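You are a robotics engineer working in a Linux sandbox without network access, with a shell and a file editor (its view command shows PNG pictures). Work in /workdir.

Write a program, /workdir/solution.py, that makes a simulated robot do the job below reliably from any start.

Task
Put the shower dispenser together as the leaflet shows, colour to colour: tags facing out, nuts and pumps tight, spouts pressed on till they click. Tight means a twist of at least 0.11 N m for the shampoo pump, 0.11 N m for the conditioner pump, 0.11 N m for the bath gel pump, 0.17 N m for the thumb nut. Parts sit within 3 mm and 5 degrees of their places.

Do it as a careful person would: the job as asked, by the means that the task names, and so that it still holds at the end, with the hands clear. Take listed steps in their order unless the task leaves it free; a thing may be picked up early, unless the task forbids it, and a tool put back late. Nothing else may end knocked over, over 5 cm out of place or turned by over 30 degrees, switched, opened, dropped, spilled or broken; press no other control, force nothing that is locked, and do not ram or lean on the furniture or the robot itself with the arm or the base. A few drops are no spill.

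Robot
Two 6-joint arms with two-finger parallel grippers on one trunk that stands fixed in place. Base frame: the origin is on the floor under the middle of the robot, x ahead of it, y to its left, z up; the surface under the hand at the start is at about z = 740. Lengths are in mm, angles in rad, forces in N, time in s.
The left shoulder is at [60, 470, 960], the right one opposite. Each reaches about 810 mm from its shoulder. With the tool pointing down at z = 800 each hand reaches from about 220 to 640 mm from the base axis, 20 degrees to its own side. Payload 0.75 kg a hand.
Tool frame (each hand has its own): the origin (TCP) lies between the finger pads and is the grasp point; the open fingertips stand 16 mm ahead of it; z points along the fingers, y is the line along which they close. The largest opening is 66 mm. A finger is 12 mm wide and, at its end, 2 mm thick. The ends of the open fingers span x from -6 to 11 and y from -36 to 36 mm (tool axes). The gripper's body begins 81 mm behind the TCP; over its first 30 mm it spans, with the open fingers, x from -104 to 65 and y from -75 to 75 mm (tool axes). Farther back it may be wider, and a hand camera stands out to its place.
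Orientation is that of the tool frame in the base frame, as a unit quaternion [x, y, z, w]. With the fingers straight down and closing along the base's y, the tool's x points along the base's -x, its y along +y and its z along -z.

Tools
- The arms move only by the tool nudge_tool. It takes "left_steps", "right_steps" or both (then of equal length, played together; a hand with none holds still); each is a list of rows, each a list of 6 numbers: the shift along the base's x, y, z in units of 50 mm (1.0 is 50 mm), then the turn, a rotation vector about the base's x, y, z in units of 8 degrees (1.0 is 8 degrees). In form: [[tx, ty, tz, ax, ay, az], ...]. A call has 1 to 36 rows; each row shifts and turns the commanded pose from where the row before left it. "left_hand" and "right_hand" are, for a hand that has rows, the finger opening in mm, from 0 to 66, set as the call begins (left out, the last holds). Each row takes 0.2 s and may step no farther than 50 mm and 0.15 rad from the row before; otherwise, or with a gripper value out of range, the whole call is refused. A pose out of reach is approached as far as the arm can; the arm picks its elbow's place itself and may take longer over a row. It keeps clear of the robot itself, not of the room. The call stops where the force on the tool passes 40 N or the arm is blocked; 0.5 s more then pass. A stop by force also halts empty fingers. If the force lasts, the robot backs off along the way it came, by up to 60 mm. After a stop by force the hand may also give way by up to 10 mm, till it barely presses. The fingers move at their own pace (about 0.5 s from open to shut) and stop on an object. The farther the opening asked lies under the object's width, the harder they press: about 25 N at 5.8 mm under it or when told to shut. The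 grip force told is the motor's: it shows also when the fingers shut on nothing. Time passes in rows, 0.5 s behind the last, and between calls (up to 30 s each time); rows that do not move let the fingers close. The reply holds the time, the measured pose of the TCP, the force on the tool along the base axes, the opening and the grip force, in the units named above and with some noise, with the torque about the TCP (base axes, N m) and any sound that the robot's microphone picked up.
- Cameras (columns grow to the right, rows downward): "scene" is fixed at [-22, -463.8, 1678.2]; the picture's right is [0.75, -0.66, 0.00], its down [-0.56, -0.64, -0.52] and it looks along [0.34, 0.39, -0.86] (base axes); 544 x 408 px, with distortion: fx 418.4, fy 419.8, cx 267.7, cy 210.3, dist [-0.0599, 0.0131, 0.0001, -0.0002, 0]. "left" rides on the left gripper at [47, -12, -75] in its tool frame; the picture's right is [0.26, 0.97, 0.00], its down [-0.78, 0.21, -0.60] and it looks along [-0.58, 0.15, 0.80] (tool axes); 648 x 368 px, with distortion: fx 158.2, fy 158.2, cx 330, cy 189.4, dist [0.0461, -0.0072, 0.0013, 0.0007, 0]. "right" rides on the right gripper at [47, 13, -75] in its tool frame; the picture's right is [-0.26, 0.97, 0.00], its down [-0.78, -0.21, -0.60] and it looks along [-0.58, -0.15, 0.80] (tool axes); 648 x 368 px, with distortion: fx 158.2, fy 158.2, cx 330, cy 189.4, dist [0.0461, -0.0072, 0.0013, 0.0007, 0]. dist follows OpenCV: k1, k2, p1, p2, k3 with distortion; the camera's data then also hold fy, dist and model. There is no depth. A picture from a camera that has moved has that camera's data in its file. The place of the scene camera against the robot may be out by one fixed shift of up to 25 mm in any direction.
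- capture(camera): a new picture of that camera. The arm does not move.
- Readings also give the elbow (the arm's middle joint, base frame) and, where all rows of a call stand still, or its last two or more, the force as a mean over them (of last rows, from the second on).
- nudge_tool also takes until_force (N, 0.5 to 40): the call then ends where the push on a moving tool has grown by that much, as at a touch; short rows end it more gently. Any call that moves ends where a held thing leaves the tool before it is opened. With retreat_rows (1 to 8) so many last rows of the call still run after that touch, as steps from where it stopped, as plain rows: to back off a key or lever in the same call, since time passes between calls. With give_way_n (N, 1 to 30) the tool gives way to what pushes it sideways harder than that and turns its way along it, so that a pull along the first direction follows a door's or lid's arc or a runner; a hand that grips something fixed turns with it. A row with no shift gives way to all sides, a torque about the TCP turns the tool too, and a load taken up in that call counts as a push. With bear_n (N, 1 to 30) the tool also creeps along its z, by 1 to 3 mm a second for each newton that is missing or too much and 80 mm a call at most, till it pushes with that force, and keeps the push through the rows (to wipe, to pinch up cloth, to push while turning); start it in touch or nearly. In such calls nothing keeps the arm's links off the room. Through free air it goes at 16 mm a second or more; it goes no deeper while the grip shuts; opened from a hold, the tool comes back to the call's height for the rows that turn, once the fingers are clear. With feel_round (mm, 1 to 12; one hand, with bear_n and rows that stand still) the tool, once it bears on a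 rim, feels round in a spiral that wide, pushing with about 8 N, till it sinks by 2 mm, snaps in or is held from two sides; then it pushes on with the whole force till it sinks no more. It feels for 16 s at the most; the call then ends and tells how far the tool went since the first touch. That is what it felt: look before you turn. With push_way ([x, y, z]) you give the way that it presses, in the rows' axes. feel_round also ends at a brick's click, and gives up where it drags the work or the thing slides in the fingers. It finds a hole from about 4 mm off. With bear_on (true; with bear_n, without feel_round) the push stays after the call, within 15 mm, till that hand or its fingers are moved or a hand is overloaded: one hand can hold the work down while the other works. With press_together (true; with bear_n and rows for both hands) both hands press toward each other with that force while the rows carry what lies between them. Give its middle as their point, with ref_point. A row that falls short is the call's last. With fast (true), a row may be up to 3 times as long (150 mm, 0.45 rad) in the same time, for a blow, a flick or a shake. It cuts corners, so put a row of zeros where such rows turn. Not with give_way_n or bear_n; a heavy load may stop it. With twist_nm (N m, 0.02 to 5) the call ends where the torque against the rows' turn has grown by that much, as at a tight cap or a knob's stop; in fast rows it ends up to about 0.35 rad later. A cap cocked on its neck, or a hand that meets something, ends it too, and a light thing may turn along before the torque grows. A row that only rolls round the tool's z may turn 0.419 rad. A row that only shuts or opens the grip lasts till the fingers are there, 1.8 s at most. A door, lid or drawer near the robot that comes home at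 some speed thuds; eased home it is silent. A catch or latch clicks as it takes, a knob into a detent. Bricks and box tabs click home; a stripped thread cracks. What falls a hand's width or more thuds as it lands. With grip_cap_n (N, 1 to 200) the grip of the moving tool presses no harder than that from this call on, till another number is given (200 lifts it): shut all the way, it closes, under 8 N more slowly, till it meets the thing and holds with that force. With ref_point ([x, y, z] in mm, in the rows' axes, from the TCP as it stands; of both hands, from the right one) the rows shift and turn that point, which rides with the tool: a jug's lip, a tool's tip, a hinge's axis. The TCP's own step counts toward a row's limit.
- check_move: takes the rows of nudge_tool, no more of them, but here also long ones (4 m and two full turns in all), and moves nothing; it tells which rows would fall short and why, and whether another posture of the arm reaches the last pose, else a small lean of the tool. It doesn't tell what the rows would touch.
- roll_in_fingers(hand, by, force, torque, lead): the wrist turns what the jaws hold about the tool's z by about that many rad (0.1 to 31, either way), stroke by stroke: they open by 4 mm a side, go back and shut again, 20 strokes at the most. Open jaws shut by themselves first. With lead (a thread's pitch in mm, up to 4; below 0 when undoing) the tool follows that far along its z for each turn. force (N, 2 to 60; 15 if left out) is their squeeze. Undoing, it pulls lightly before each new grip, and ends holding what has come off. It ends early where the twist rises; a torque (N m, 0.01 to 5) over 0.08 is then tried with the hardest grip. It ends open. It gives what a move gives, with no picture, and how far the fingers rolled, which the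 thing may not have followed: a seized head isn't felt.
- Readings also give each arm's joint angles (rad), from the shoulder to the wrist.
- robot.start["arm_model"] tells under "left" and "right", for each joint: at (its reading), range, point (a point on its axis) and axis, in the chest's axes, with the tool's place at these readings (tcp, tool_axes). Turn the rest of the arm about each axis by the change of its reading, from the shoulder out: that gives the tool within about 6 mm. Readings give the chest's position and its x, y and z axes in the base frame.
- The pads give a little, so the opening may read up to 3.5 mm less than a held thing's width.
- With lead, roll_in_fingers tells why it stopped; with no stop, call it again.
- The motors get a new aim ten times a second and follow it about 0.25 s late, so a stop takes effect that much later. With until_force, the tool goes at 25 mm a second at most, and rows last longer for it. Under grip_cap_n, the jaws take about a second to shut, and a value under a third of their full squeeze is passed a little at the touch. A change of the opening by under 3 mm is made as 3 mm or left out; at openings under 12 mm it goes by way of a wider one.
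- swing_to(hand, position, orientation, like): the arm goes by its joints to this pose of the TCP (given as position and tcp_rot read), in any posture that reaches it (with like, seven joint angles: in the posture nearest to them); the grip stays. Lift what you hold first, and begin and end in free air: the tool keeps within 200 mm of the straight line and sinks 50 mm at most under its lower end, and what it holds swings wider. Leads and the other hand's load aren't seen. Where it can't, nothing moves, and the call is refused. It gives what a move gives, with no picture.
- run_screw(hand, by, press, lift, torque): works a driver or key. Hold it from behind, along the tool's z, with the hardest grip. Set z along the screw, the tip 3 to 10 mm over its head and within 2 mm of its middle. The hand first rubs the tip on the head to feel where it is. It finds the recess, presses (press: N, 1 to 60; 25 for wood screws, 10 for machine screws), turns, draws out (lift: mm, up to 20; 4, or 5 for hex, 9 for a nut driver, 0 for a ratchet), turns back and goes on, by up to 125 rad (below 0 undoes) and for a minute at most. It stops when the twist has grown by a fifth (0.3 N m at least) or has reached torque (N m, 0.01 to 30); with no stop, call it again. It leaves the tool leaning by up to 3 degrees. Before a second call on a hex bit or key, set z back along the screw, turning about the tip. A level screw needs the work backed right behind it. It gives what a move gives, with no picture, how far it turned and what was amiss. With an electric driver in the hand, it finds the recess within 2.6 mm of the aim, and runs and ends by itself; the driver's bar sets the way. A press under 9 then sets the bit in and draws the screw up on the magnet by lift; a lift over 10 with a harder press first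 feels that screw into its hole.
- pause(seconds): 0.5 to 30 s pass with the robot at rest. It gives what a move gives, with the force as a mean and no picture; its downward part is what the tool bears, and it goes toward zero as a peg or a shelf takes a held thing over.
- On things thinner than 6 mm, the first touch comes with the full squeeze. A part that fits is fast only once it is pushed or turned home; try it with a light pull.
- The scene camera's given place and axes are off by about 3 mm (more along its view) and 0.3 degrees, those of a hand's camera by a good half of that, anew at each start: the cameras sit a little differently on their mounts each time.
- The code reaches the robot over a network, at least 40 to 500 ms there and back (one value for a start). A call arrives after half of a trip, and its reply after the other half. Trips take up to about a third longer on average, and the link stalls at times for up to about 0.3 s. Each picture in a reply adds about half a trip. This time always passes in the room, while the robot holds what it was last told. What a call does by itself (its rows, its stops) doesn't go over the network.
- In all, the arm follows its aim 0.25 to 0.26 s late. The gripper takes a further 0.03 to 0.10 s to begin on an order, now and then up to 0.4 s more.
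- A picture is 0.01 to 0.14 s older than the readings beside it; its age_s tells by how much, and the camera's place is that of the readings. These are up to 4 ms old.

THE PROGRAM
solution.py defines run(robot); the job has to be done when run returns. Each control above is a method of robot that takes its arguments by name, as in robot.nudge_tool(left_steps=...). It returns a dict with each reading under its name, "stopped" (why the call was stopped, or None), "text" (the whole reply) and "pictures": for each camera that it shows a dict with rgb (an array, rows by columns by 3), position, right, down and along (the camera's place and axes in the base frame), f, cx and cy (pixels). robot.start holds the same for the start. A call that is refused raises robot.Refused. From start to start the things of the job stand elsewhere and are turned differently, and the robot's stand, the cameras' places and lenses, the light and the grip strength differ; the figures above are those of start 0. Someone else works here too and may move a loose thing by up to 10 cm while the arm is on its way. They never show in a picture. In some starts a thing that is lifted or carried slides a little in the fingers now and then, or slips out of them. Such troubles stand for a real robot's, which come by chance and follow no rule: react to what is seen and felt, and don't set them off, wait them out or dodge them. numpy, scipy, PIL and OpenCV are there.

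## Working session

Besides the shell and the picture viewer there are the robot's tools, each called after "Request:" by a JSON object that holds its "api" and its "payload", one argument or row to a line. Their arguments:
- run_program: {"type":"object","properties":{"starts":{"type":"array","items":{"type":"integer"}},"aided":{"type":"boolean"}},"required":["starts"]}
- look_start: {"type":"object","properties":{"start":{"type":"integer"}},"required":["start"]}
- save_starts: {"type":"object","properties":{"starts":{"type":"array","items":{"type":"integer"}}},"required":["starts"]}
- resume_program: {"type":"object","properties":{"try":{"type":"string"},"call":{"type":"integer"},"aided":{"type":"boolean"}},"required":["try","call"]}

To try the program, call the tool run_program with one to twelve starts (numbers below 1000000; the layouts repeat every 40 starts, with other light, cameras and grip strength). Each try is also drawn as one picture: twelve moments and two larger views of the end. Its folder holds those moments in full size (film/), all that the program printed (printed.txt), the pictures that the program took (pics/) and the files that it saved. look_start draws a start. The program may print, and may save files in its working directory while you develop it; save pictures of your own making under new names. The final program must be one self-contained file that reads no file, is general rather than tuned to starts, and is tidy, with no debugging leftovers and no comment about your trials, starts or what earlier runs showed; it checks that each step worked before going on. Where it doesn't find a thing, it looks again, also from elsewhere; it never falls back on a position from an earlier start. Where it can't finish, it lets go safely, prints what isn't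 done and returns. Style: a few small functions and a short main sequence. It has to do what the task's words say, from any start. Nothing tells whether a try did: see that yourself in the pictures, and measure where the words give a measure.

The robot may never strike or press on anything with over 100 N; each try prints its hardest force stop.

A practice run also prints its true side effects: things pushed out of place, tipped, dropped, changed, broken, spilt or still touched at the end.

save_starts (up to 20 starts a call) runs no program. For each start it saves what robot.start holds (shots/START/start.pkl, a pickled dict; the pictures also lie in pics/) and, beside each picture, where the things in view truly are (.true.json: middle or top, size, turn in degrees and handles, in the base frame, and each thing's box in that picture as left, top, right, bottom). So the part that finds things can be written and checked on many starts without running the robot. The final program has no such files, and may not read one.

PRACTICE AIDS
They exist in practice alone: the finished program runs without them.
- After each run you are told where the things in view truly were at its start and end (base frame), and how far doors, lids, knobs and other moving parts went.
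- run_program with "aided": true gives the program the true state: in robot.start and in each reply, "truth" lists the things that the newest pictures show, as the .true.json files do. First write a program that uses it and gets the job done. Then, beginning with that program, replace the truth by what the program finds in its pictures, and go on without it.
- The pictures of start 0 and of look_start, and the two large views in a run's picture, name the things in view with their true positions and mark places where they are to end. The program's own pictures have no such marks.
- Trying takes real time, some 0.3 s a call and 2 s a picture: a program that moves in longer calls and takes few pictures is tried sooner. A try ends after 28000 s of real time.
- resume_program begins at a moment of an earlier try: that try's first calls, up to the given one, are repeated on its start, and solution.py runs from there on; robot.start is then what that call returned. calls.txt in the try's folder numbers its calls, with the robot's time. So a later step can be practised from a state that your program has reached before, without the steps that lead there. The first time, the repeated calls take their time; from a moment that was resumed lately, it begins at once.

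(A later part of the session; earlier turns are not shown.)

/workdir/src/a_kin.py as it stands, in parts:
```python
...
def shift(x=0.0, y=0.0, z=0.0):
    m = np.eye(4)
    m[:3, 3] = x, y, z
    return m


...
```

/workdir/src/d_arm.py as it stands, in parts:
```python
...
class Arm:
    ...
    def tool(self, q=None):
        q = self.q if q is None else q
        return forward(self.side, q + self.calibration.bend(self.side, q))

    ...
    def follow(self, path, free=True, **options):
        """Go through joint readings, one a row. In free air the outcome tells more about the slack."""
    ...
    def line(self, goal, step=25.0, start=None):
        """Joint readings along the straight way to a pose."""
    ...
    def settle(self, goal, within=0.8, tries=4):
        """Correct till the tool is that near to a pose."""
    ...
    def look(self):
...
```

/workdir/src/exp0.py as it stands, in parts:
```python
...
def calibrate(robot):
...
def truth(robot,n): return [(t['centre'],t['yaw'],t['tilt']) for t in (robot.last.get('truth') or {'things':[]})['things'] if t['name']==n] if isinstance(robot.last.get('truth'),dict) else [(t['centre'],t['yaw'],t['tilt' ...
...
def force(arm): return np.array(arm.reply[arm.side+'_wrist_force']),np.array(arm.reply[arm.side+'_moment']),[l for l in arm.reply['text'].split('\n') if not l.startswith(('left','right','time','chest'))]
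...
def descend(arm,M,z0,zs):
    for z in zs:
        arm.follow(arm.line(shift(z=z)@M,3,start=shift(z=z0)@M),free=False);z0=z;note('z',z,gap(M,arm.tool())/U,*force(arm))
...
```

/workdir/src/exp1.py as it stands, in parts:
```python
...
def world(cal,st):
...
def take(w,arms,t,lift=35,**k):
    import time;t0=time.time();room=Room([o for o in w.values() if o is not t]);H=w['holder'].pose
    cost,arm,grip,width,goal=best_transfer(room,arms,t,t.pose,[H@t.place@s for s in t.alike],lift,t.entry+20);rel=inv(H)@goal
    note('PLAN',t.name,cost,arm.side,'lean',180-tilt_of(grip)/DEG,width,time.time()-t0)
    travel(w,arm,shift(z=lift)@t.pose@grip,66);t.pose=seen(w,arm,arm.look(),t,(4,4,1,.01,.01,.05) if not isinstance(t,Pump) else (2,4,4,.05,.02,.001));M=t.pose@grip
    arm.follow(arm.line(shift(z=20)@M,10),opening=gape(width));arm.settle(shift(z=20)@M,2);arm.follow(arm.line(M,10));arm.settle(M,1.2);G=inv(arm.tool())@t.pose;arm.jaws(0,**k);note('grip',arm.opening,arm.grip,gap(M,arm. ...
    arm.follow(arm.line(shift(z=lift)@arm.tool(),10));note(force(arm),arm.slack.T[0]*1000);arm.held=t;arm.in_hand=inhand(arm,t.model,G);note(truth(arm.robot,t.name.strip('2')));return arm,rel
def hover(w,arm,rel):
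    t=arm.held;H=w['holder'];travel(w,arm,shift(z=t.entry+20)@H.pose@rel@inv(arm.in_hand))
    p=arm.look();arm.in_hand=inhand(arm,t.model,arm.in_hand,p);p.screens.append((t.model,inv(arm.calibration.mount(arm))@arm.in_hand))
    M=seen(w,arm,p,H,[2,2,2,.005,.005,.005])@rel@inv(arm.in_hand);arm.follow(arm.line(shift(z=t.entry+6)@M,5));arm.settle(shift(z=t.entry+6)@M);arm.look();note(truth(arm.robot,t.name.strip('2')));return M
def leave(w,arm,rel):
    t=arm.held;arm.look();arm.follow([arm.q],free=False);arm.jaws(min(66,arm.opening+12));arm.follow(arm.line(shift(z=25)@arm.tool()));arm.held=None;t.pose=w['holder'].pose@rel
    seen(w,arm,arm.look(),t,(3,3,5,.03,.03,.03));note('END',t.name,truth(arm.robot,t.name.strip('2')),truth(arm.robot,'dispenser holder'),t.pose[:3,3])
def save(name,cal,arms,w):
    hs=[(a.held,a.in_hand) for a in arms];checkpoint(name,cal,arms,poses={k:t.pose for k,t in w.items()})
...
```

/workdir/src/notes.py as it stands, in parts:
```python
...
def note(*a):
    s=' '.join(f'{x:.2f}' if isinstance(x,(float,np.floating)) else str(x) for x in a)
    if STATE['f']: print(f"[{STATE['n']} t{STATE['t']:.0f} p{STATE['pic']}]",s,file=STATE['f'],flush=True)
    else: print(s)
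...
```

View /workdir/view/a.png

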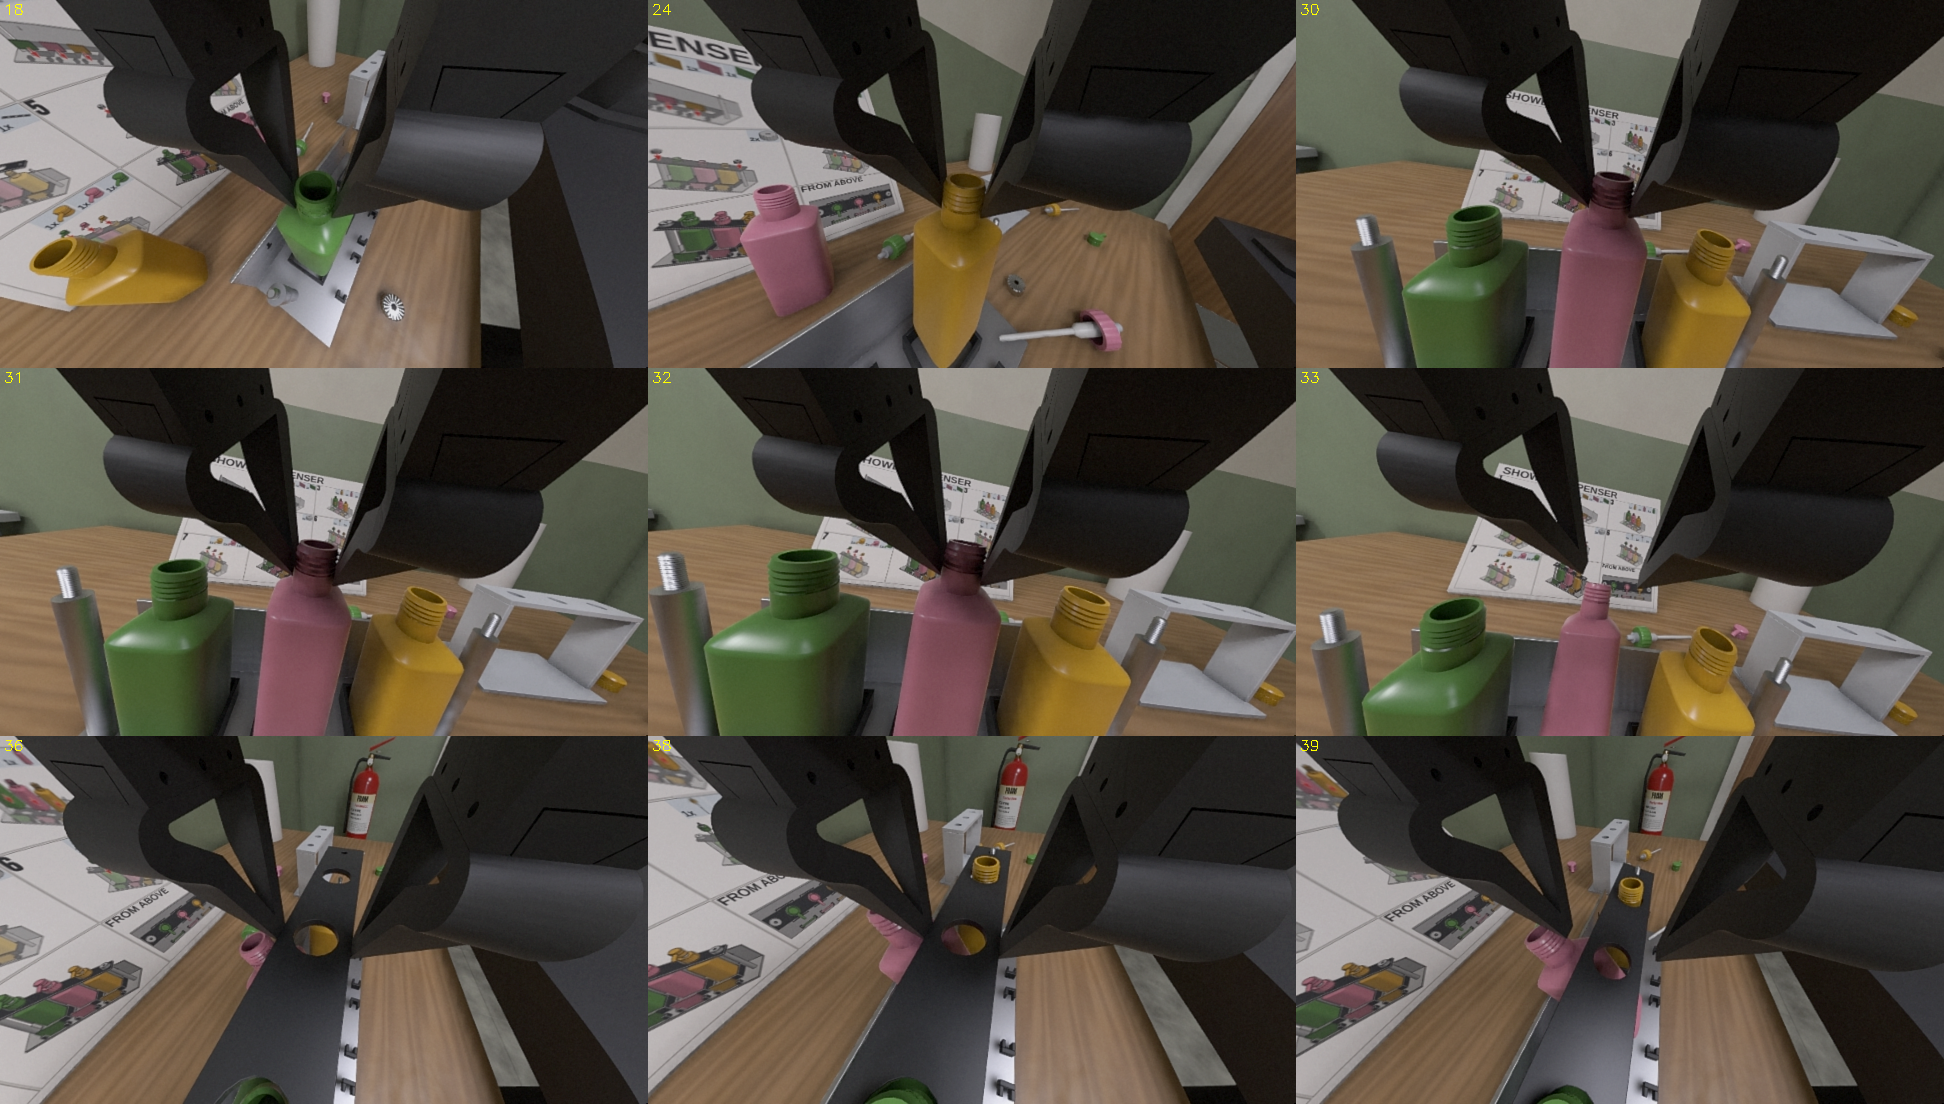

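```bash
cd /workdir/src; cat >> exp1.py <<'E'
def seat(w,arm,M,pitch=2.2):
    e=arm.held.entry;H=w['holder'].pose
    for dx,dy in sorted(product(range(-2,3),repeat=2),key=lambda d:norm(d))[:13]:
        N=shift(*(H[:3,:2]@[dx,dy]*pitch))@M
        if dx or dy:
            arm.follow(arm.line(shift(z=8)@arm.tool(),8));arm.follow(arm.line(shift(z=e+4)@N,5));arm.settle(shift(z=e+4)@N)
        descend(arm,N,e+4,[max(e-10,0)])
        if arm.tool()[2,3]-N[2,3]<e-4.5: break
    note('seat',dx,dy);descend(arm,N,max(e-10,0),[-4]);return N
E
cat > exp.py <<'E'
from exp1 import *
def run(robot):
    cal,L,R=calibrate(robot);w=world(cal,3)
    for k in('taggreen','tagpink','tagyellow','refillgreen','refillpink','refillyellow','plate'):
        t=w[k];arm,rel=take(w,[L],t);M=hover(w,arm,rel);seat(w,arm,M);leave(w,arm,rel)
    save('plate',cal,(L,R),w)
    t=w['nut'];arm,rel=take(w,[L],t);M=hover(w,arm,rel);save('nuthover',cal,(L,R),w)
    descend(arm,M,16,[12,9,6,3]);arm.look();note(truth(robot,'thumb nut'))
    for k in range(3):
        arm.take(robot.roll_in_fingers(hand='left',by=12,force=20,torque=.22,lead=1));note(gap(M,arm.tool())/U,arm.opening,force(arm));arm.look();note(truth(robot,'thumb nut'))
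E
```

```text
(no output)
```

Request:
{"api": "run_program", "payload": {
  "starts": [3],
  "aided": true
}}

```text
start 3: the program ran to its end; ended at 276 s after 184 calls; force stops 1, the hardest at 41 N; side effects: dp bottle pink is still touched; picture: runs/015_start3/film.png
truly, at the start (base frame, mm): dispenser holder middle [392.0, -30.0, 809.0], turned -88.0 degrees; shampoo refill middle [534.0, 307.0, 809.0], turned -105.0 degrees; shampoo tag middle [416.0, 359.0, 762.0], turned -112.0 degrees; conditioner refill middle [553.0, -21.0, 809.0], turned 81.0 degrees; conditioner tag middle [358.0, 215.0, 762.0], turned -112.0 degrees; bath gel refill middle [528.0, 154.0, 809.0], turned 64.0 degrees; bath gel tag middle [387.0, 287.0, 762.0], turned -112.0 degrees; lock plate middle [276.0, 266.0, 755.0], turned -85.0 degrees; shampoo pump middle [554.0, -160.0, 751.0], turned -162.0 degrees; shampoo spout middle [314.0, -464.0, 750.0], turned -21.0 degrees; conditioner pump middle [320.0, -212.0, 754.0], turned -38.0 degrees; conditioner spout middle [601.0, -341.0, 750.0], turned -151.0 degrees; bath gel pump middle [399.0, -525.0, 751.0], turned 158.0 degrees; bath gel spout middle [494.0, -493.0, 750.0], turned 67.0 degrees; thumb nut middle [284.0, 42.0, 746.0], turned -151.0 degrees; thumb nut middle [381.0, -224.0, 746.0], turned -113.0 degrees
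truly, at the end (base frame, mm): dispenser holder middle [392.0, -30.0, 809.0], turned -88.0 degrees; shampoo refill middle [396.0, -20.0, 789.0], turned -178.0 degrees; shampoo tag middle [344.0, 42.0, 765.0], turned -88.0 degrees; conditioner refill middle [400.0, -38.0, 882.0], turned 99.0 degrees; conditioner tag middle [346.0, -32.0, 765.0], turned -88.0 degrees; bath gel refill middle [528.0, 154.0, 809.0], turned 64.0 degrees; bath gel tag middle [349.0, -108.0, 765.0], turned -88.0 degrees; lock plate middle [276.0, 266.0, 755.0], turned -85.0 degrees; shampoo pump middle [554.0, -160.0, 751.0], turned -162.0 degrees; shampoo spout middle [314.0, -464.0, 750.0], turned -21.0 degrees; conditioner pump middle [320.0, -212.0, 754.0], turned -38.0 degrees; conditioner spout middle [601.0, -341.0, 750.0], turned -151.0 degrees; bath gel pump middle [399.0, -525.0, 751.0], turned 158.0 degrees; bath gel spout middle [494.0, -493.0, 750.0], turned 67.0 degrees; thumb nut middle [284.0, 42.0, 746.0], turned -151.0 degrees; thumb nut middle [381.0, -224.0, 746.0], turned -113.0 degrees
```

```bash
cd /workdir; grep -v -e settle -e learn -e ' go ' -e inhand -e array runs/015*/notes.txt | cut -c1-200 | tail -n +8; tail -6 runs/015*/notes.txt | cut -c1-600
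```

```text
[31 t50 p15] [-0.31 -0.01  0.25  0.47 -0.48 -1.17  0.   -0.03  0.02 -0.07 -0.01  0.   -0.25 -0.29 -0.29  0.11  0.12  0.1 ]
[32 t54 p15] PLAN shampoo tag 1.47 left lean 0.00 5 0.13
[34 t58 p16] seen shampoo tag 0.48 51 [ 3.83 -0.38  0.07  0.03  0.    0.04]
[38 t64 p16] grip 3.50 24.40 [-0.17 -0.46 -0.4  -0.02 -0.27 -0.13]
[40 t66 p17] [([421.0, 357.0, 798.0], -112.0, 1)]
[42 t71 p18] seen dispenser holder 0.92 470 [-0.05 -0.67 -1.13  0.07  0.02 -0.13]
[45 t74 p19] [([344.0, 43.0, 784.0], -88.0, 1)]
[46 t77 p19] z 4.00 [-0.1   0.49  4.04  0.03  0.21  0.04] [ 0.7 -1.4  2.9] [0.16 0.07 0.  ] []
[46 t77 p19] seat 0 0
[47 t78 p19] z -4 [-0.   -0.42  1.34 -0.04 -0.11 -0.05] [-2.6  3.6  8.9] [0.05 0.15 0.01] []
[52 t84 p21] seen shampoo tag 0.98 57 [ 0.42  0.02 -1.48  0.34  0.16  0.55]
[52 t84 p21] END shampoo tag [([344.0, 42.0, 765.0], -88.0, 0)] [([392.0, -30.0, 809.0], -88.0, 0)] [344.16  43.66 748.  ]
[52 t84 p21] PLAN conditioner tag 1.11 left lean 0.00 5 0.01
[54 t88 p22] seen conditioner tag 0.90 97 [-1.54 -0.54 -0.1  -0.35  0.    0.42]
[59 t95 p22] grip 3.50 23.80 [ 0.41 -0.07  0.31 -0.02 -0.19 -0.04]
[61 t96 p23] [([360.0, 214.0, 798.0], -112.0, 0)]
[63 t101 p24] seen dispenser holder 0.98 375 [-0.15 -0.   -0.96  0.16 -0.1  -0.14]
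[65 t103 p25] [([347.0, -33.0, 784.0], -89.0, 0)]
[66 t105 p25] z 4.00 [-0.06  0.88  3.83  0.28  0.21  0.13] [ 0.4 -2.1  2.9] [0.15 0.02 0.  ] []
[66 t105 p25] seat 0 0
[67 t107 p25] z -4 [-0.07  0.27  1.82  0.04 -0.05  0.04] [-0.8  0.  12.1] [0.2  0.18 0.05] []
[72 t112 p27] seen conditioner tag 0.81 72 [ 0.16 -0.12 -0.46 -0.2   0.1  -0.29]
[72 t112 p27] END conditioner tag [([346.0, -32.0, 765.0], -88.0, 0)] [([392.0, -30.0, 809.0], -88.0, 0)] [346.71 -31.3  748.  ]
[72 t112 p27] PLAN bath gel tag 1.99 left lean 20.00 5 0.01
[74 t116 p28] seen bath gel tag 0.88 108 [-2.34 -0.83  0.11 -0.74 -0.01 -0.23]
[77 t121 p28] grip 3.50 23.90 [ 0.3  -1.1  -0.65 -0.36 -0.25  0.03]
[79 t123 p29] [([390.0, 285.0, 797.0], -112.0, 1)]
[81 t128 p30] seen dispenser holder 0.86 324 [-0.02 -0.05  0.16  0.19 -0.02 -0.02]
[87 t135 p31] [([349.0, -107.0, 784.0], -87.0, 1)]
[88 t137 p31] z 4.00 [-0.36  1.17  4.48  0.25  0.06 -0.04] [-1.2  0.5  2.4] [0.18 0.03 0.  ] []
[88 t137 p31] seat 0 0
[89 t139 p31] z -4 [ 0.08 -0.56  0.35 -0.38 -0.12  0.09] [ 1.3 -0.4 11.5] [ 0.24  0.19 -0.08] []
[94 t144 p33] seen bath gel tag 0.97 95 [ 0.45  0.1  -0.04 -0.14  0.12  0.48]
[94 t144 p33] END bath gel tag [([349.0, -108.0, 765.0], -88.0, 0)] [([392.0, -30.0, 809.0], -88.0, 0)] [ 349.27 -106.26  748.  ]
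[94 t144 p33] PLAN shampoo refill 0.91 left lean 0.00 24 0.12
[96 t149 p34] seen shampoo refill 0.90 137 [-3.5  -2.5  -1.32  0.24  0.52  0.26]
[100 t155 p34] grip 22.40 24.20 [ 1.24 -0.58  0.5  -0.14 -0.05  0.2 ]
[102 t156 p35] [([530.0, 308.0, 839.0], -106.0, 1)]
[104 t162 p36] seen dispenser holder 0.85 249 [-0.67  0.01 -1.02  0.13 -0.06  0.01]
[110 t168 p37] [([394.0, 46.0, 845.0], 177.0, 1)]
[111 t171 p37] z 10.00 [-0.75 -1.36 16.54 -0.52 -0.32 -0.01] [ 0.8 -2.2 14. ] [0.24 0.27 0.08] []
[115 t177 p37] z 10.00 [ 0.72 -3.56 16.83 -0.75 -0.57 -0.21] [ 4.5 -6.3 14. ] [ 0.27  0.22 -0.01] []
[118 t181 p37] z 10.00 [ 3.24 -0.19 17.23 -0.8  -0.6   0.26] [ 5.5 -4.6 14.6] [ 0.13  0.44 -0.01] []
[121 t186 p37] z 10.00 [ 0.43 -0.11 16.66 -0.32 -0.19  0.08] [-2.2 -0.7  8.9] [ 0.3   0.09 -0.01] []
[128 t195 p37] z 10.00 [ 3.46 -0.95 17.05 -0.75 -0.54  0.24] [ 6.  -4.7 14.7] [ 0.1   0.43 -0.01] []
[132 t202 p37] z 10.00 [ 2.42 -2.81 17.61 -1.1  -0.89 -0.12] [ 5.6 -6.4 16.8] [ 0.13  0.35 -0.05] []
[135 t206 p37] z 10.00 [ 2.58 -1.83 16.21 -1.18 -0.76  0.23] [ 5.2 -7.2 14.8] [0.15 0.32 0.02] []
[139 t212 p37] z 10.00 [ 1.09 -3.1  17.12 -1.01 -0.58 -0.06] [ 3.7 -3.7 13. ] [0.1  0.22 0.01] []
[146 t221 p37] z 10.00 [ 2.26 -2.02 15.95 -0.77 -0.64 -0.31] [ 7.2 -6.4 14.2] [ 0.16  0.35 -0.01] []
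[153 t231 p37] z 10.00 [ 4.16 -1.96 16.03 -0.83 -0.85  0.01] [ 6.5 -6.9 15.2] [0.08 0.32 0.  ] []
[157 t237 p37] z 10.00 [ 1.67 -3.23 16.63 -0.79 -0.59 -0.07] [ 4.2 -6.4 14.9] [0.13 0.36 0.01] []
[164 t246 p37] z 10.00 [ 2.61 -2.69 14.44 -0.89 -0.64 -0.37] [ 6.5 -8.  14.3] [0.09 0.37 0.04] []
[164 t246 p37] seat 0 2
[165 t248 p37] z -4 [ 2.5  -6.93 12.67 -2.12 -1.44 -0.43] [ 3.9 -8.6 19.3] [ 0.27  0.13 -0.04] []
[170 t253 p39] seen shampoo refill 0.25 31 [ 0.47  0.04 -0.08  0.03  0.29 -0.32]
[170 t253 p39] END shampoo refill [([396.0, -20.0, 790.0], -178.0, 97)] [([392.0, -30.0, 809.0], -88.0, 0)] [395.13  45.39 748.  ]
[170 t253 p39] PLAN conditioner refill 2.68 left lean 40.00 24 0.01
[172 t256 p40] seen conditioner refill 0.94 193 [ 2.91 -1.74 -0.87 -0.14  0.06  0.3 ]
[176 t263 p40] grip 22.40 24.00 [ 0.11  0.78 -0.8  -0.01 -0.11 -0.02]
[178 t264 p41] [([550.0, -18.0, 837.0], 81.0, 1)]
[180 t268 p42] seen dispenser holder 0.89 155 [ 0.23 -0.44 -1.02  0.11 -0.09  0.11]
[184 t276 p42] STOPPED stopped in row 3 (left hand): the force on the tool passed its limit at 41 N (the readings are from after the stop); the commanded pose is now the measured one
[184 t276 p42] Traceback (most recent call last):
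  File "solution.py", line 5, in run
    try: exp.run(notes.Logged(robot))
         ~~~~~~~^^^^^^^^^^^^^^^^^^^^^
  File "/workdir/src/exp.py", line 5, in run
    t=w[k];arm,rel=take(w,[L],t);M=hover(w,arm,rel);seat(w,arm,M);leave(w,arm,rel)
                                   ~~~~~^^^^^^^^^^^
  File "/workdir/src/exp1.py", line 36, in hover
                                                                                                               ~~~~~~~~~~^^^^^^^^^^^^^^^^^^^^^^
    self.follow(self.line(goal))
    ~~~~~~~~~~~^^^^^^^^^^^^^^^^^
  File "/workdir/src/d_arm.py", line 122, in follow
    self.send(aims + aims[-1:], **options)
    ~~~~~~~~~^^^^^^^^^^^^^^^^^^^^^^^^^^^^^
  File "/workdir/src/d_arm.py", line 113, in send
    raise Trouble(f"the {self.side} arm was stopped: {self.reply['stopped']}")
d_arm.Trouble: the left arm was stopped: stopped in row 3 (left hand): the force on the tool passed its limit at 41 N (the readings are from after the stop); the commanded pose is now the measured one

    self.send(aims + aims[-1:], **options)
    ~~~~~~~~~^^^^^^^^^^^^^^^^^^^^^^^^^^^^^
  File "/workdir/src/d_arm.py", line 113, in send
    raise Trouble(f"the {self.side} arm was stopped: {self.reply['stopped']}")
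d_arm.Trouble: the left arm was stopped: stopped in row 3 (left hand): the force on the tool passed its limit at 41 N (the readings are from after the stop); the commanded pose is now the measured one
```

```bash
cd /workdir; ls; ls src dev runs; wc -l src/*.py; cat solution.py; cat src/a_kin.py src/b_models.py
```

```text
dev
pics
runs
shots
solution.py
src
start0
view
dev:
__pycache__
cal.pkl
cal1.py
cal2.py
cam.py
cams5.pkl
fing.py
fing2.py
g_h.py
g_holder.py
g_holder2.py
g_holder3.py
hm.py
holder.pkl
holder2.pkl
kin.py
lag.py
layout.py
mont.py
parts.py
parts2.py
sh.py
stiff.py
survey.py
vis.py

runs:
002_start1
004_start0
005_start3
006_start44
006_start50
006_start71
007_start50
008_start43
008_start50
009_start50
010_start3
011_start3
012_start3
013_start3
014_start3
015_start3

src:
__pycache__
a_kin.py
b_models.py
c_vision.py
d_arm.py
e_plan.py
exp.py
exp0.py
exp1.py
notes.py
show.py
t_grip.py
t_lag.py
t_lag2.py
t_lag3.py
t_reach.py
t_slab.py
  129 src/a_kin.py
  192 src/b_models.py
  134 src/c_vision.py
  168 src/d_arm.py
  143 src/e_plan.py
   10 src/exp.py
   70 src/exp0.py
   57 src/exp1.py
   41 src/notes.py
   15 src/show.py
   14 src/t_grip.py
   12 src/t_lag.py
   16 src/t_lag2.py
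   29 src/t_lag3.py
    6 src/t_reach.py
   17 src/t_slab.py
 1053 total
import sys; sys.path.insert(0,'/workdir/src')
import notes, traceback
def run(robot):
    import exp
    try: exp.run(notes.Logged(robot))
    except Exception: notes.note(traceback.format_exc())
import numpy as np
import cv2
from functools import lru_cache
from itertools import product
from numpy.linalg import inv, norm
from scipy.spatial import ConvexHull
from scipy.spatial.transform import Rotation
from notes import note  # DEV

# ---------------------------------------------------------------- poses

TABLE = 740.0
DEG = np.pi / 180
UP = np.array([0.0, 0.0, 1.0])


def unit(v):
    return v / (norm(v, axis=-1, keepdims=True) + 1e-12)


def shift(x=0.0, y=0.0, z=0.0):
    m = np.eye(4)
    m[:3, 3] = x, y, z
    return m


def turn(axis, angle):
    """A turn about the x (0), y (1) or z (2) axis."""
    i, j = (axis + 1) % 3, (axis + 2) % 3
    m = np.eye(4)
    m[i, i] = m[j, j] = np.cos(angle)
    m[j, i] = np.sin(angle)
    m[i, j] = -m[j, i]
    return m


def pose_of(six):
    """The pose given by a shift and a rotation vector."""
    m = shift(*six[:3])
    m[:3, :3] = cv2.Rodrigues(np.array(six[3:], float))[0]
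    return m


def six_of(pose):
    return np.r_[pose[:3, 3], Rotation.from_matrix(pose[:3, :3]).as_rotvec()]


def gap(a, b):
    """Shift and rotation vector, in base axes, that lead from pose a to pose b."""
    return np.r_[b[:3, 3] - a[:3, 3], Rotation.from_matrix(b[:3, :3] @ a[:3, :3].T).as_rotvec()]


def moved(pose, six):
    m = pose_of(six)
    m[:3, :3] = m[:3, :3] @ pose[:3, :3]
    m[:3, 3] += pose[:3, 3]
    return m


def apply(pose, points):
    return np.asarray(points, float) @ pose[:3, :3].T + pose[:3, 3]


def on_table(x, y, yaw, z=0.0):
    return shift(x, y, TABLE + z) @ turn(2, yaw)


def yaw_of(pose):
    return np.arctan2(pose[1, 0], pose[0, 0])


def tilt_of(pose):
    return np.arccos(np.clip(pose[2, 2], -1, 1))


def tool_down(yaw=0.0, lean=0.0, way=None):
    """Fingers down, the camera looking toward `yaw`, the fingers leaning out toward `way`."""
    way = yaw if way is None else way
    return turn(2, way) @ turn(1, -lean) @ turn(2, yaw - way) @ turn(1, np.pi)


# ---------------------------------------------------------------- arm kinematics

SHOULDER = {"left": np.array([60.0, 470.0, 960.0]), "right": np.array([60.0, -470.0, 960.0])}
UPPER, CRANK, FOREARM, HAND = np.hypot(59.55, 300), np.arctan2(59.55, 300), 300.0, 199.8
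JOINT_LOW = np.array([-3.054, -1.815, CRANK + 0.17, -3.054, 0.17, -3.054])
JOINT_HIGH = np.array([3.054, 1.2217, 2.75, 3.054, 2.199, 3.054])
JOINT_AXIS = (2, 1, 1, 2, 1, 2)
LINK = (np.eye(4), np.eye(4), shift(59.55, 0, 300), shift(z=FOREARM), np.eye(4), np.eye(4))


def frames(side, q):
    """The frame behind each of the six joints, then that of the tool."""
    out = [shift(*SHOULDER[side])]
    for link, axis, angle in zip(LINK, JOINT_AXIS, q):
        out.append(out[-1] @ link @ turn(axis, angle))
    return np.array(out[1:] + [out[-1] @ shift(z=HAND)])


def forward(side, q):
    return frames(side, q)[-1]


def inverse(side, tool):
    """Joint angles, elbow up, for a tool pose; None where it is too far."""
    wrist = tool[:3, 3] - tool[:3, 2] * HAND - SHOULDER[side]
    cos = (wrist @ wrist - UPPER ** 2 - FOREARM ** 2) / (2 * UPPER * FOREARM)
    if abs(cos) > 1:
        return None
    bend = np.arccos(cos)
    swing = np.arctan2(wrist[1], wrist[0])
    rise = np.arctan2(norm(wrist[:2]), wrist[2]) - np.arctan2(FOREARM * np.sin(bend), UPPER + FOREARM * cos)
    w = (turn(2, swing) @ turn(1, rise + bend)).T @ tool
    return np.array([swing, rise - CRANK, bend + CRANK, np.arctan2(w[1, 2], w[0, 2]),
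                     np.arccos(np.clip(w[2, 2], -1, 1)), np.arctan2(w[2, 1], -w[2, 0])])


def jacobian(side, q):
    f = frames(side, q)
    axes = f[range(6), :3, JOINT_AXIS]
    return np.r_[np.cross(axes, f[6, :3, 3] - f[:6, :3, 3]).T, axes.T]


def weight_torque(q):
    """About what the arm's own weight puts on each joint (N m)."""
    sin, cos = np.sin([q[1] + q[2], q[3], q[4]]), np.cos([q[1] + q[2], q[3], q[4]])
    elbow = 3.75 * sin[0] + 0.9 * (sin[0] * cos[2] + cos[0] * cos[1] * sin[2])
    return np.array([0, elbow + 6.12 * np.sin(q[1] + CRANK), elbow, -0.9 * sin[0] * sin[1] * sin[2],
                     0.9 * (cos[0] * sin[2] + sin[0] * cos[1] * cos[2]), 0])
from a_kin import *  # DEV

# ---------------------------------------------------------------- shapes of the parts


class Model:
    """A thing made of convex pieces, each given as (material, corner points)."""

    def __init__(self, pieces, step=2.0):
        self.pieces = pieces
        self.material = np.array([material for material, _ in pieces] + ["none"])
        planes, samples = [], []
        for k, (_, corners) in enumerate(pieces):
            hull = ConvexHull(corners)
            faces = hull.equations
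            planes.append(np.unique(faces.round(4) + 0.0, axis=0))
            for (f, j), g in np.ndenumerate(hull.neighbors):
                if g > f and faces[f, :3] @ faces[g, :3] < 0.9995:
                    a, b = corners[np.delete(hull.simplices[f], j)]
                    n = max(1, round(norm(b - a) / step))
                    samples += [(k, *(a + (b - a) * (i + 0.5) / n), *unit(b - a), *faces[f], *faces[g]) for i in range(n)]
        self.first = np.cumsum([0] + [len(p) for p in planes[:-1]])
        self.planes = np.vstack(planes)
        piece, self.points, self.tangent, self.face1, self.face2 = np.split(np.array(samples), [1, 4, 7, 11], 1)
        self.piece = piece[:, 0].astype(int)
        self.centre = (self.points.min(0) + self.points.max(0)) / 2
        self.radius = norm(self.points - self.centre, axis=1).max() + step

    def cast(self, eye, rays):
        """How far each ray goes before it meets the thing, and the piece that it meets (-1: none)."""
        slope = (rays @ self.planes[:, :3].T).astype(np.float32)
        slope[slope == 0] = 1e-9
        t = -(self.planes @ np.r_[eye, 1]).astype(np.float32) / slope
        enter = np.maximum.reduceat(np.where(slope < 0, t, 0), self.first, 1)
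        leave = np.minimum.reduceat(np.where(slope > 0, t, np.inf), self.first, 1)
        enter[enter > leave] = np.inf
        depth = enter.min(1)
        return depth, np.where(np.isfinite(depth), enter.argmin(1), -1)

    def outline(self, eye, clear=0.012):
        """The samples where, seen from `eye`, a material ends; their outward directions; the material."""
        e = np.r_[eye, 1]
        i = np.flatnonzero((self.face1 @ e) * (self.face2 @ e) < 0)
        reach, rays = norm(self.points[i] - eye, axis=1), unit(self.points[i] - eye)
        out = unit(np.cross(self.tangent[i], rays))
        out *= np.sign(np.sum(out * (self.face1[i, :3] + self.face2[i, :3]), 1))[:, None]
        (d0, inner), (d1, outer), (_, beyond) = (self.cast(eye, rays + out * s) for s in (-3e-4, 3e-4, clear))
        own, of = self.material[self.piece[i]], self.material
        ok = ((of[inner] == own) & ((inner == self.piece[i]) | (d0 > reach - 1)) & (of[outer] != own)
              & (of[beyond] == of[outer]) & (d1 > reach - 1.5) & (own != "unseen"))
        return i[ok], out[ok], own[ok]


def box(x0, x1, y0, y1, z0, z1):
    return np.array(list(product((x0, x1), (y0, y1), (z0, z1))), float)


def lathe(profile, x=0.0, y=0.0, sides=24):
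    a = np.arange(sides) * 2 * np.pi / sides
    return np.vstack([np.c_[x + r * np.cos(a), y + r * np.sin(a), np.full(sides, z)] for r, z in profile])


def round_square(half, radius, z):
    return [((half - radius + radius * np.cos(a)) * sx, (half - radius + radius * np.sin(a)) * sy, z)
            for sx, sy, a in product((1, -1), (1, -1), np.linspace(0, np.pi / 2, 4))]


PITCH, POST, ROW, CLIP = 75.0, 128.0, 6.0, -45.0
BAY = {"green": -PITCH, "pink": 0.0, "yellow": PITCH}


def holder_shape():
    pieces = [("steel", box(-144.5, 144.5, -54.4, 54.6, 7.7, 8)), ("steel", box(-144.5, 144.5, 52, 54.6, 8, 86))]
    for x, s in product(BAY.values(), (-1, 1)):
        pieces += [("black", box(x - 26.7, x + 26.7, ROW + s * 23.7, ROW + s * 26.7, 8, 27.6)),
                   ("black", box(x + s * 23.7, x + s * 26.7, ROW - 26.7, ROW + 26.7, 8, 27.6)),
                   ("black", box(x + s * 25.6, x + s * 28.7, CLIP - 6, CLIP + 6, 8, 22))]
        pieces += [("black", box(x + s * 20.2, x + s * 28.7, CLIP + t * 3, CLIP + t * 6, 8, 22)) for t in (-1, 1)]
    for x in (-POST, POST):
        pieces += [("bright", lathe([(6.5, 8), (6.5, 122)], x, ROW, 16)), ("unseen", lathe([(3, 122), (3, 138)], x, ROW, 8))]
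    return pieces


def refill_shape(colour):
    body = round_square(21.5, 8, 1) + round_square(23, 8, 4) + round_square(23, 8, 103) + round_square(14, 11, 113)
    return [(colour, np.array(body)), (colour, lathe([(11.8, 113), (11.8, 137.5)]))]


def tag_shape(colour):
    return [(colour, box(-25, 25, -2, 2, 0, 34))]


def plate_shape():
    return ([("slate", box(-141.5, 141.5, -21.8, 21.8, 0, 6))]
            + [("bright", lathe([(13.7, 6), (13.7, 6.1)], x)) for x in BAY.values()]
            + [("black", lathe([(3.7, 6), (3.7, 6.1)], x, sides=12)) for x in (-POST, POST)])


def nut_shape():
    return [("steel", lathe([(11.8, 11.7), (11.8, 12)])), ("black", lathe([(3.3, 12), (3.3, 12.1)], sides=12))]


def pump_shape(colour):
    """The origin is the middle of the collar's lower rim."""
    white = ([(7, 17), (7, 25.7)], [(3, 25.7), (3, 35.5)], [(5.1, 0), (5.1, -18.7), (2, -26)], [(2, -26), (2, -109.5)])
    return [(colour, lathe([(16.2, 0), (16.2, 17)]))] + [("white", lathe(p, sides=12)) for p in white]


def spout_shape(colour):
    nozzle = apply(shift(z=15) @ turn(0, np.pi / 2), lathe([(3.35, 10), (3.35, 37.6)], sides=8))
    return [(colour, lathe([(11.2, 0), (11.2, 15)])), (colour, lathe([(12, 15), (12, 20)])), (colour, nozzle)]


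@lru_cache(None)
def fingers(opening):
    pieces = []
    for s in (-1, 1):
        wedge = np.r_[box(-2.4, 7.9, -0.2, 1, 15.1, 15.1), box(19.6, 19.6, 7.3, 28.7, -45, -45), box(-28.7, -28.7, 7.3, 26.9, -57.4, -57.4)]
        knuckle = lathe([(10, 7.3), (10, 26.9)], 16.4, -50, 12)[:, [0, 2, 1]]
        for corners in (wedge, knuckle, box(-18.9, 18.3, 7.3, 26.9, -81, -56)):
            pieces.append(("black", (corners + [0, opening / 2, 0]) * [1, s, 1]))
    return Model(pieces, 1.0)


def spins(count):
    return [turn(2, 2 * np.pi * k / count) for k in range(count)]


def grips(height, width, yaws, leans, cost=0.0, depth=9.0):
    """Ways to hold a part by its axis: (cost, pose of the tool in the part's frame, width held)."""
    return [(cost + abs(lean) / 30 + (lean < 0), shift(z=height) @ tool_down(yaw * DEG, lean * DEG) @ shift(-1.5, 0, -depth), width)
            for yaw, lean in product(yaws, leans)]


class Thing:
    """Something on the table.

    solids: upright blocks (x0, x1, y0, y1, z0, z1, r), grown sideways by r, that the hands keep off.
    grips, alike, rests: how it can be held, which turns leave it the same, how it can lie on the table.
    entry: how far above its place it begins to meet the parts that take it.
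    """

    solids, grips, alike, rests, entry = (), (), spins(1), spins(1), 0.0

    def __init__(self, name, pieces, place=None, step=1.2):
        self.name, self.model, self.place = name, Model(pieces, step), place
        self.material = pieces[0][0]
        self.pose, self.fitted = None, False


class Holder(Thing):
    solids = ([(-145, 145, -55, 55, 0, 8, 0), (-145, 145, 51, 55, 0, 86, 0), (-102, 102, -21, 33, 0, 28, 0)]
              + [(x, x, ROW, ROW, 0, z, r) for x in (-POST, POST) for z, r in ((122, 6.5), (138, 3))]
              + [(x + d - 4.5, x + d + 4.5, -51, -39, 0, 22, 0) for x in BAY.values() for d in (-24.5, 24.5)])


class Tag(Thing):
    solids, entry = [(-25, 25, -2.5, 2.5, 0, 34, 0)], 14.0
    grips = grips(26, 5, (0, 180), range(-60, 61, 10)) + grips(27, 50, (90, 270), range(-130, 131, 10), 0.5)


class Refill(Thing):
    solids, alike, entry = [(-15, 15, -15, 15, 0, 110, 8), (0, 0, 0, 0, 0, 138, 12.5)], spins(4), 20.0
    grips = grips(127, 24, range(0, 360, 15), range(0, 81, 10))


class Plate(Thing):
    solids, alike, entry = [(-142, 142, -22, 22, 0, 6, 0)], spins(2), 24.0
    grips = grips(3, 44, (0, 180), range(-60, 61, 10))


class Nut(Thing):
    solids, alike, entry = [(0, 0, 0, 0, 0, 12, 12.5)], spins(18), 10.0
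    grips = grips(9, 24, range(0, 360, 20), range(0, 51, 10))


class Pump(Thing):
    solids = [(0, 0, 0, 0, z0, z1, r) for z0, z1, r in ((0, 17, 16.5), (-22, 26, 7), (-110, 36, 3))]
    alike, entry = spins(24), 120.0
    grips = grips(8.5, 33, (0, 180), range(-100, 101, 10))


class Spout(Thing):
    solids, entry = [(0, 0, 0, 0, 0, 20, 12.5), (-3.5, 3.5, -38, 0, 10, 19, 0)], 10.0
    grips = grips(11, 24, (90, 270), range(-60, 61, 10)) + grips(11, 24, (55, 70, 110, 125, 235, 250, 290, 305), range(-60, 61, 10), 0.5)


class PumpStand(Thing):
    solids = [(-85, 85, -35, 35, 0, 120, 0)]


HOLDER = Model(holder_shape(), 2.5)  # DEV
```

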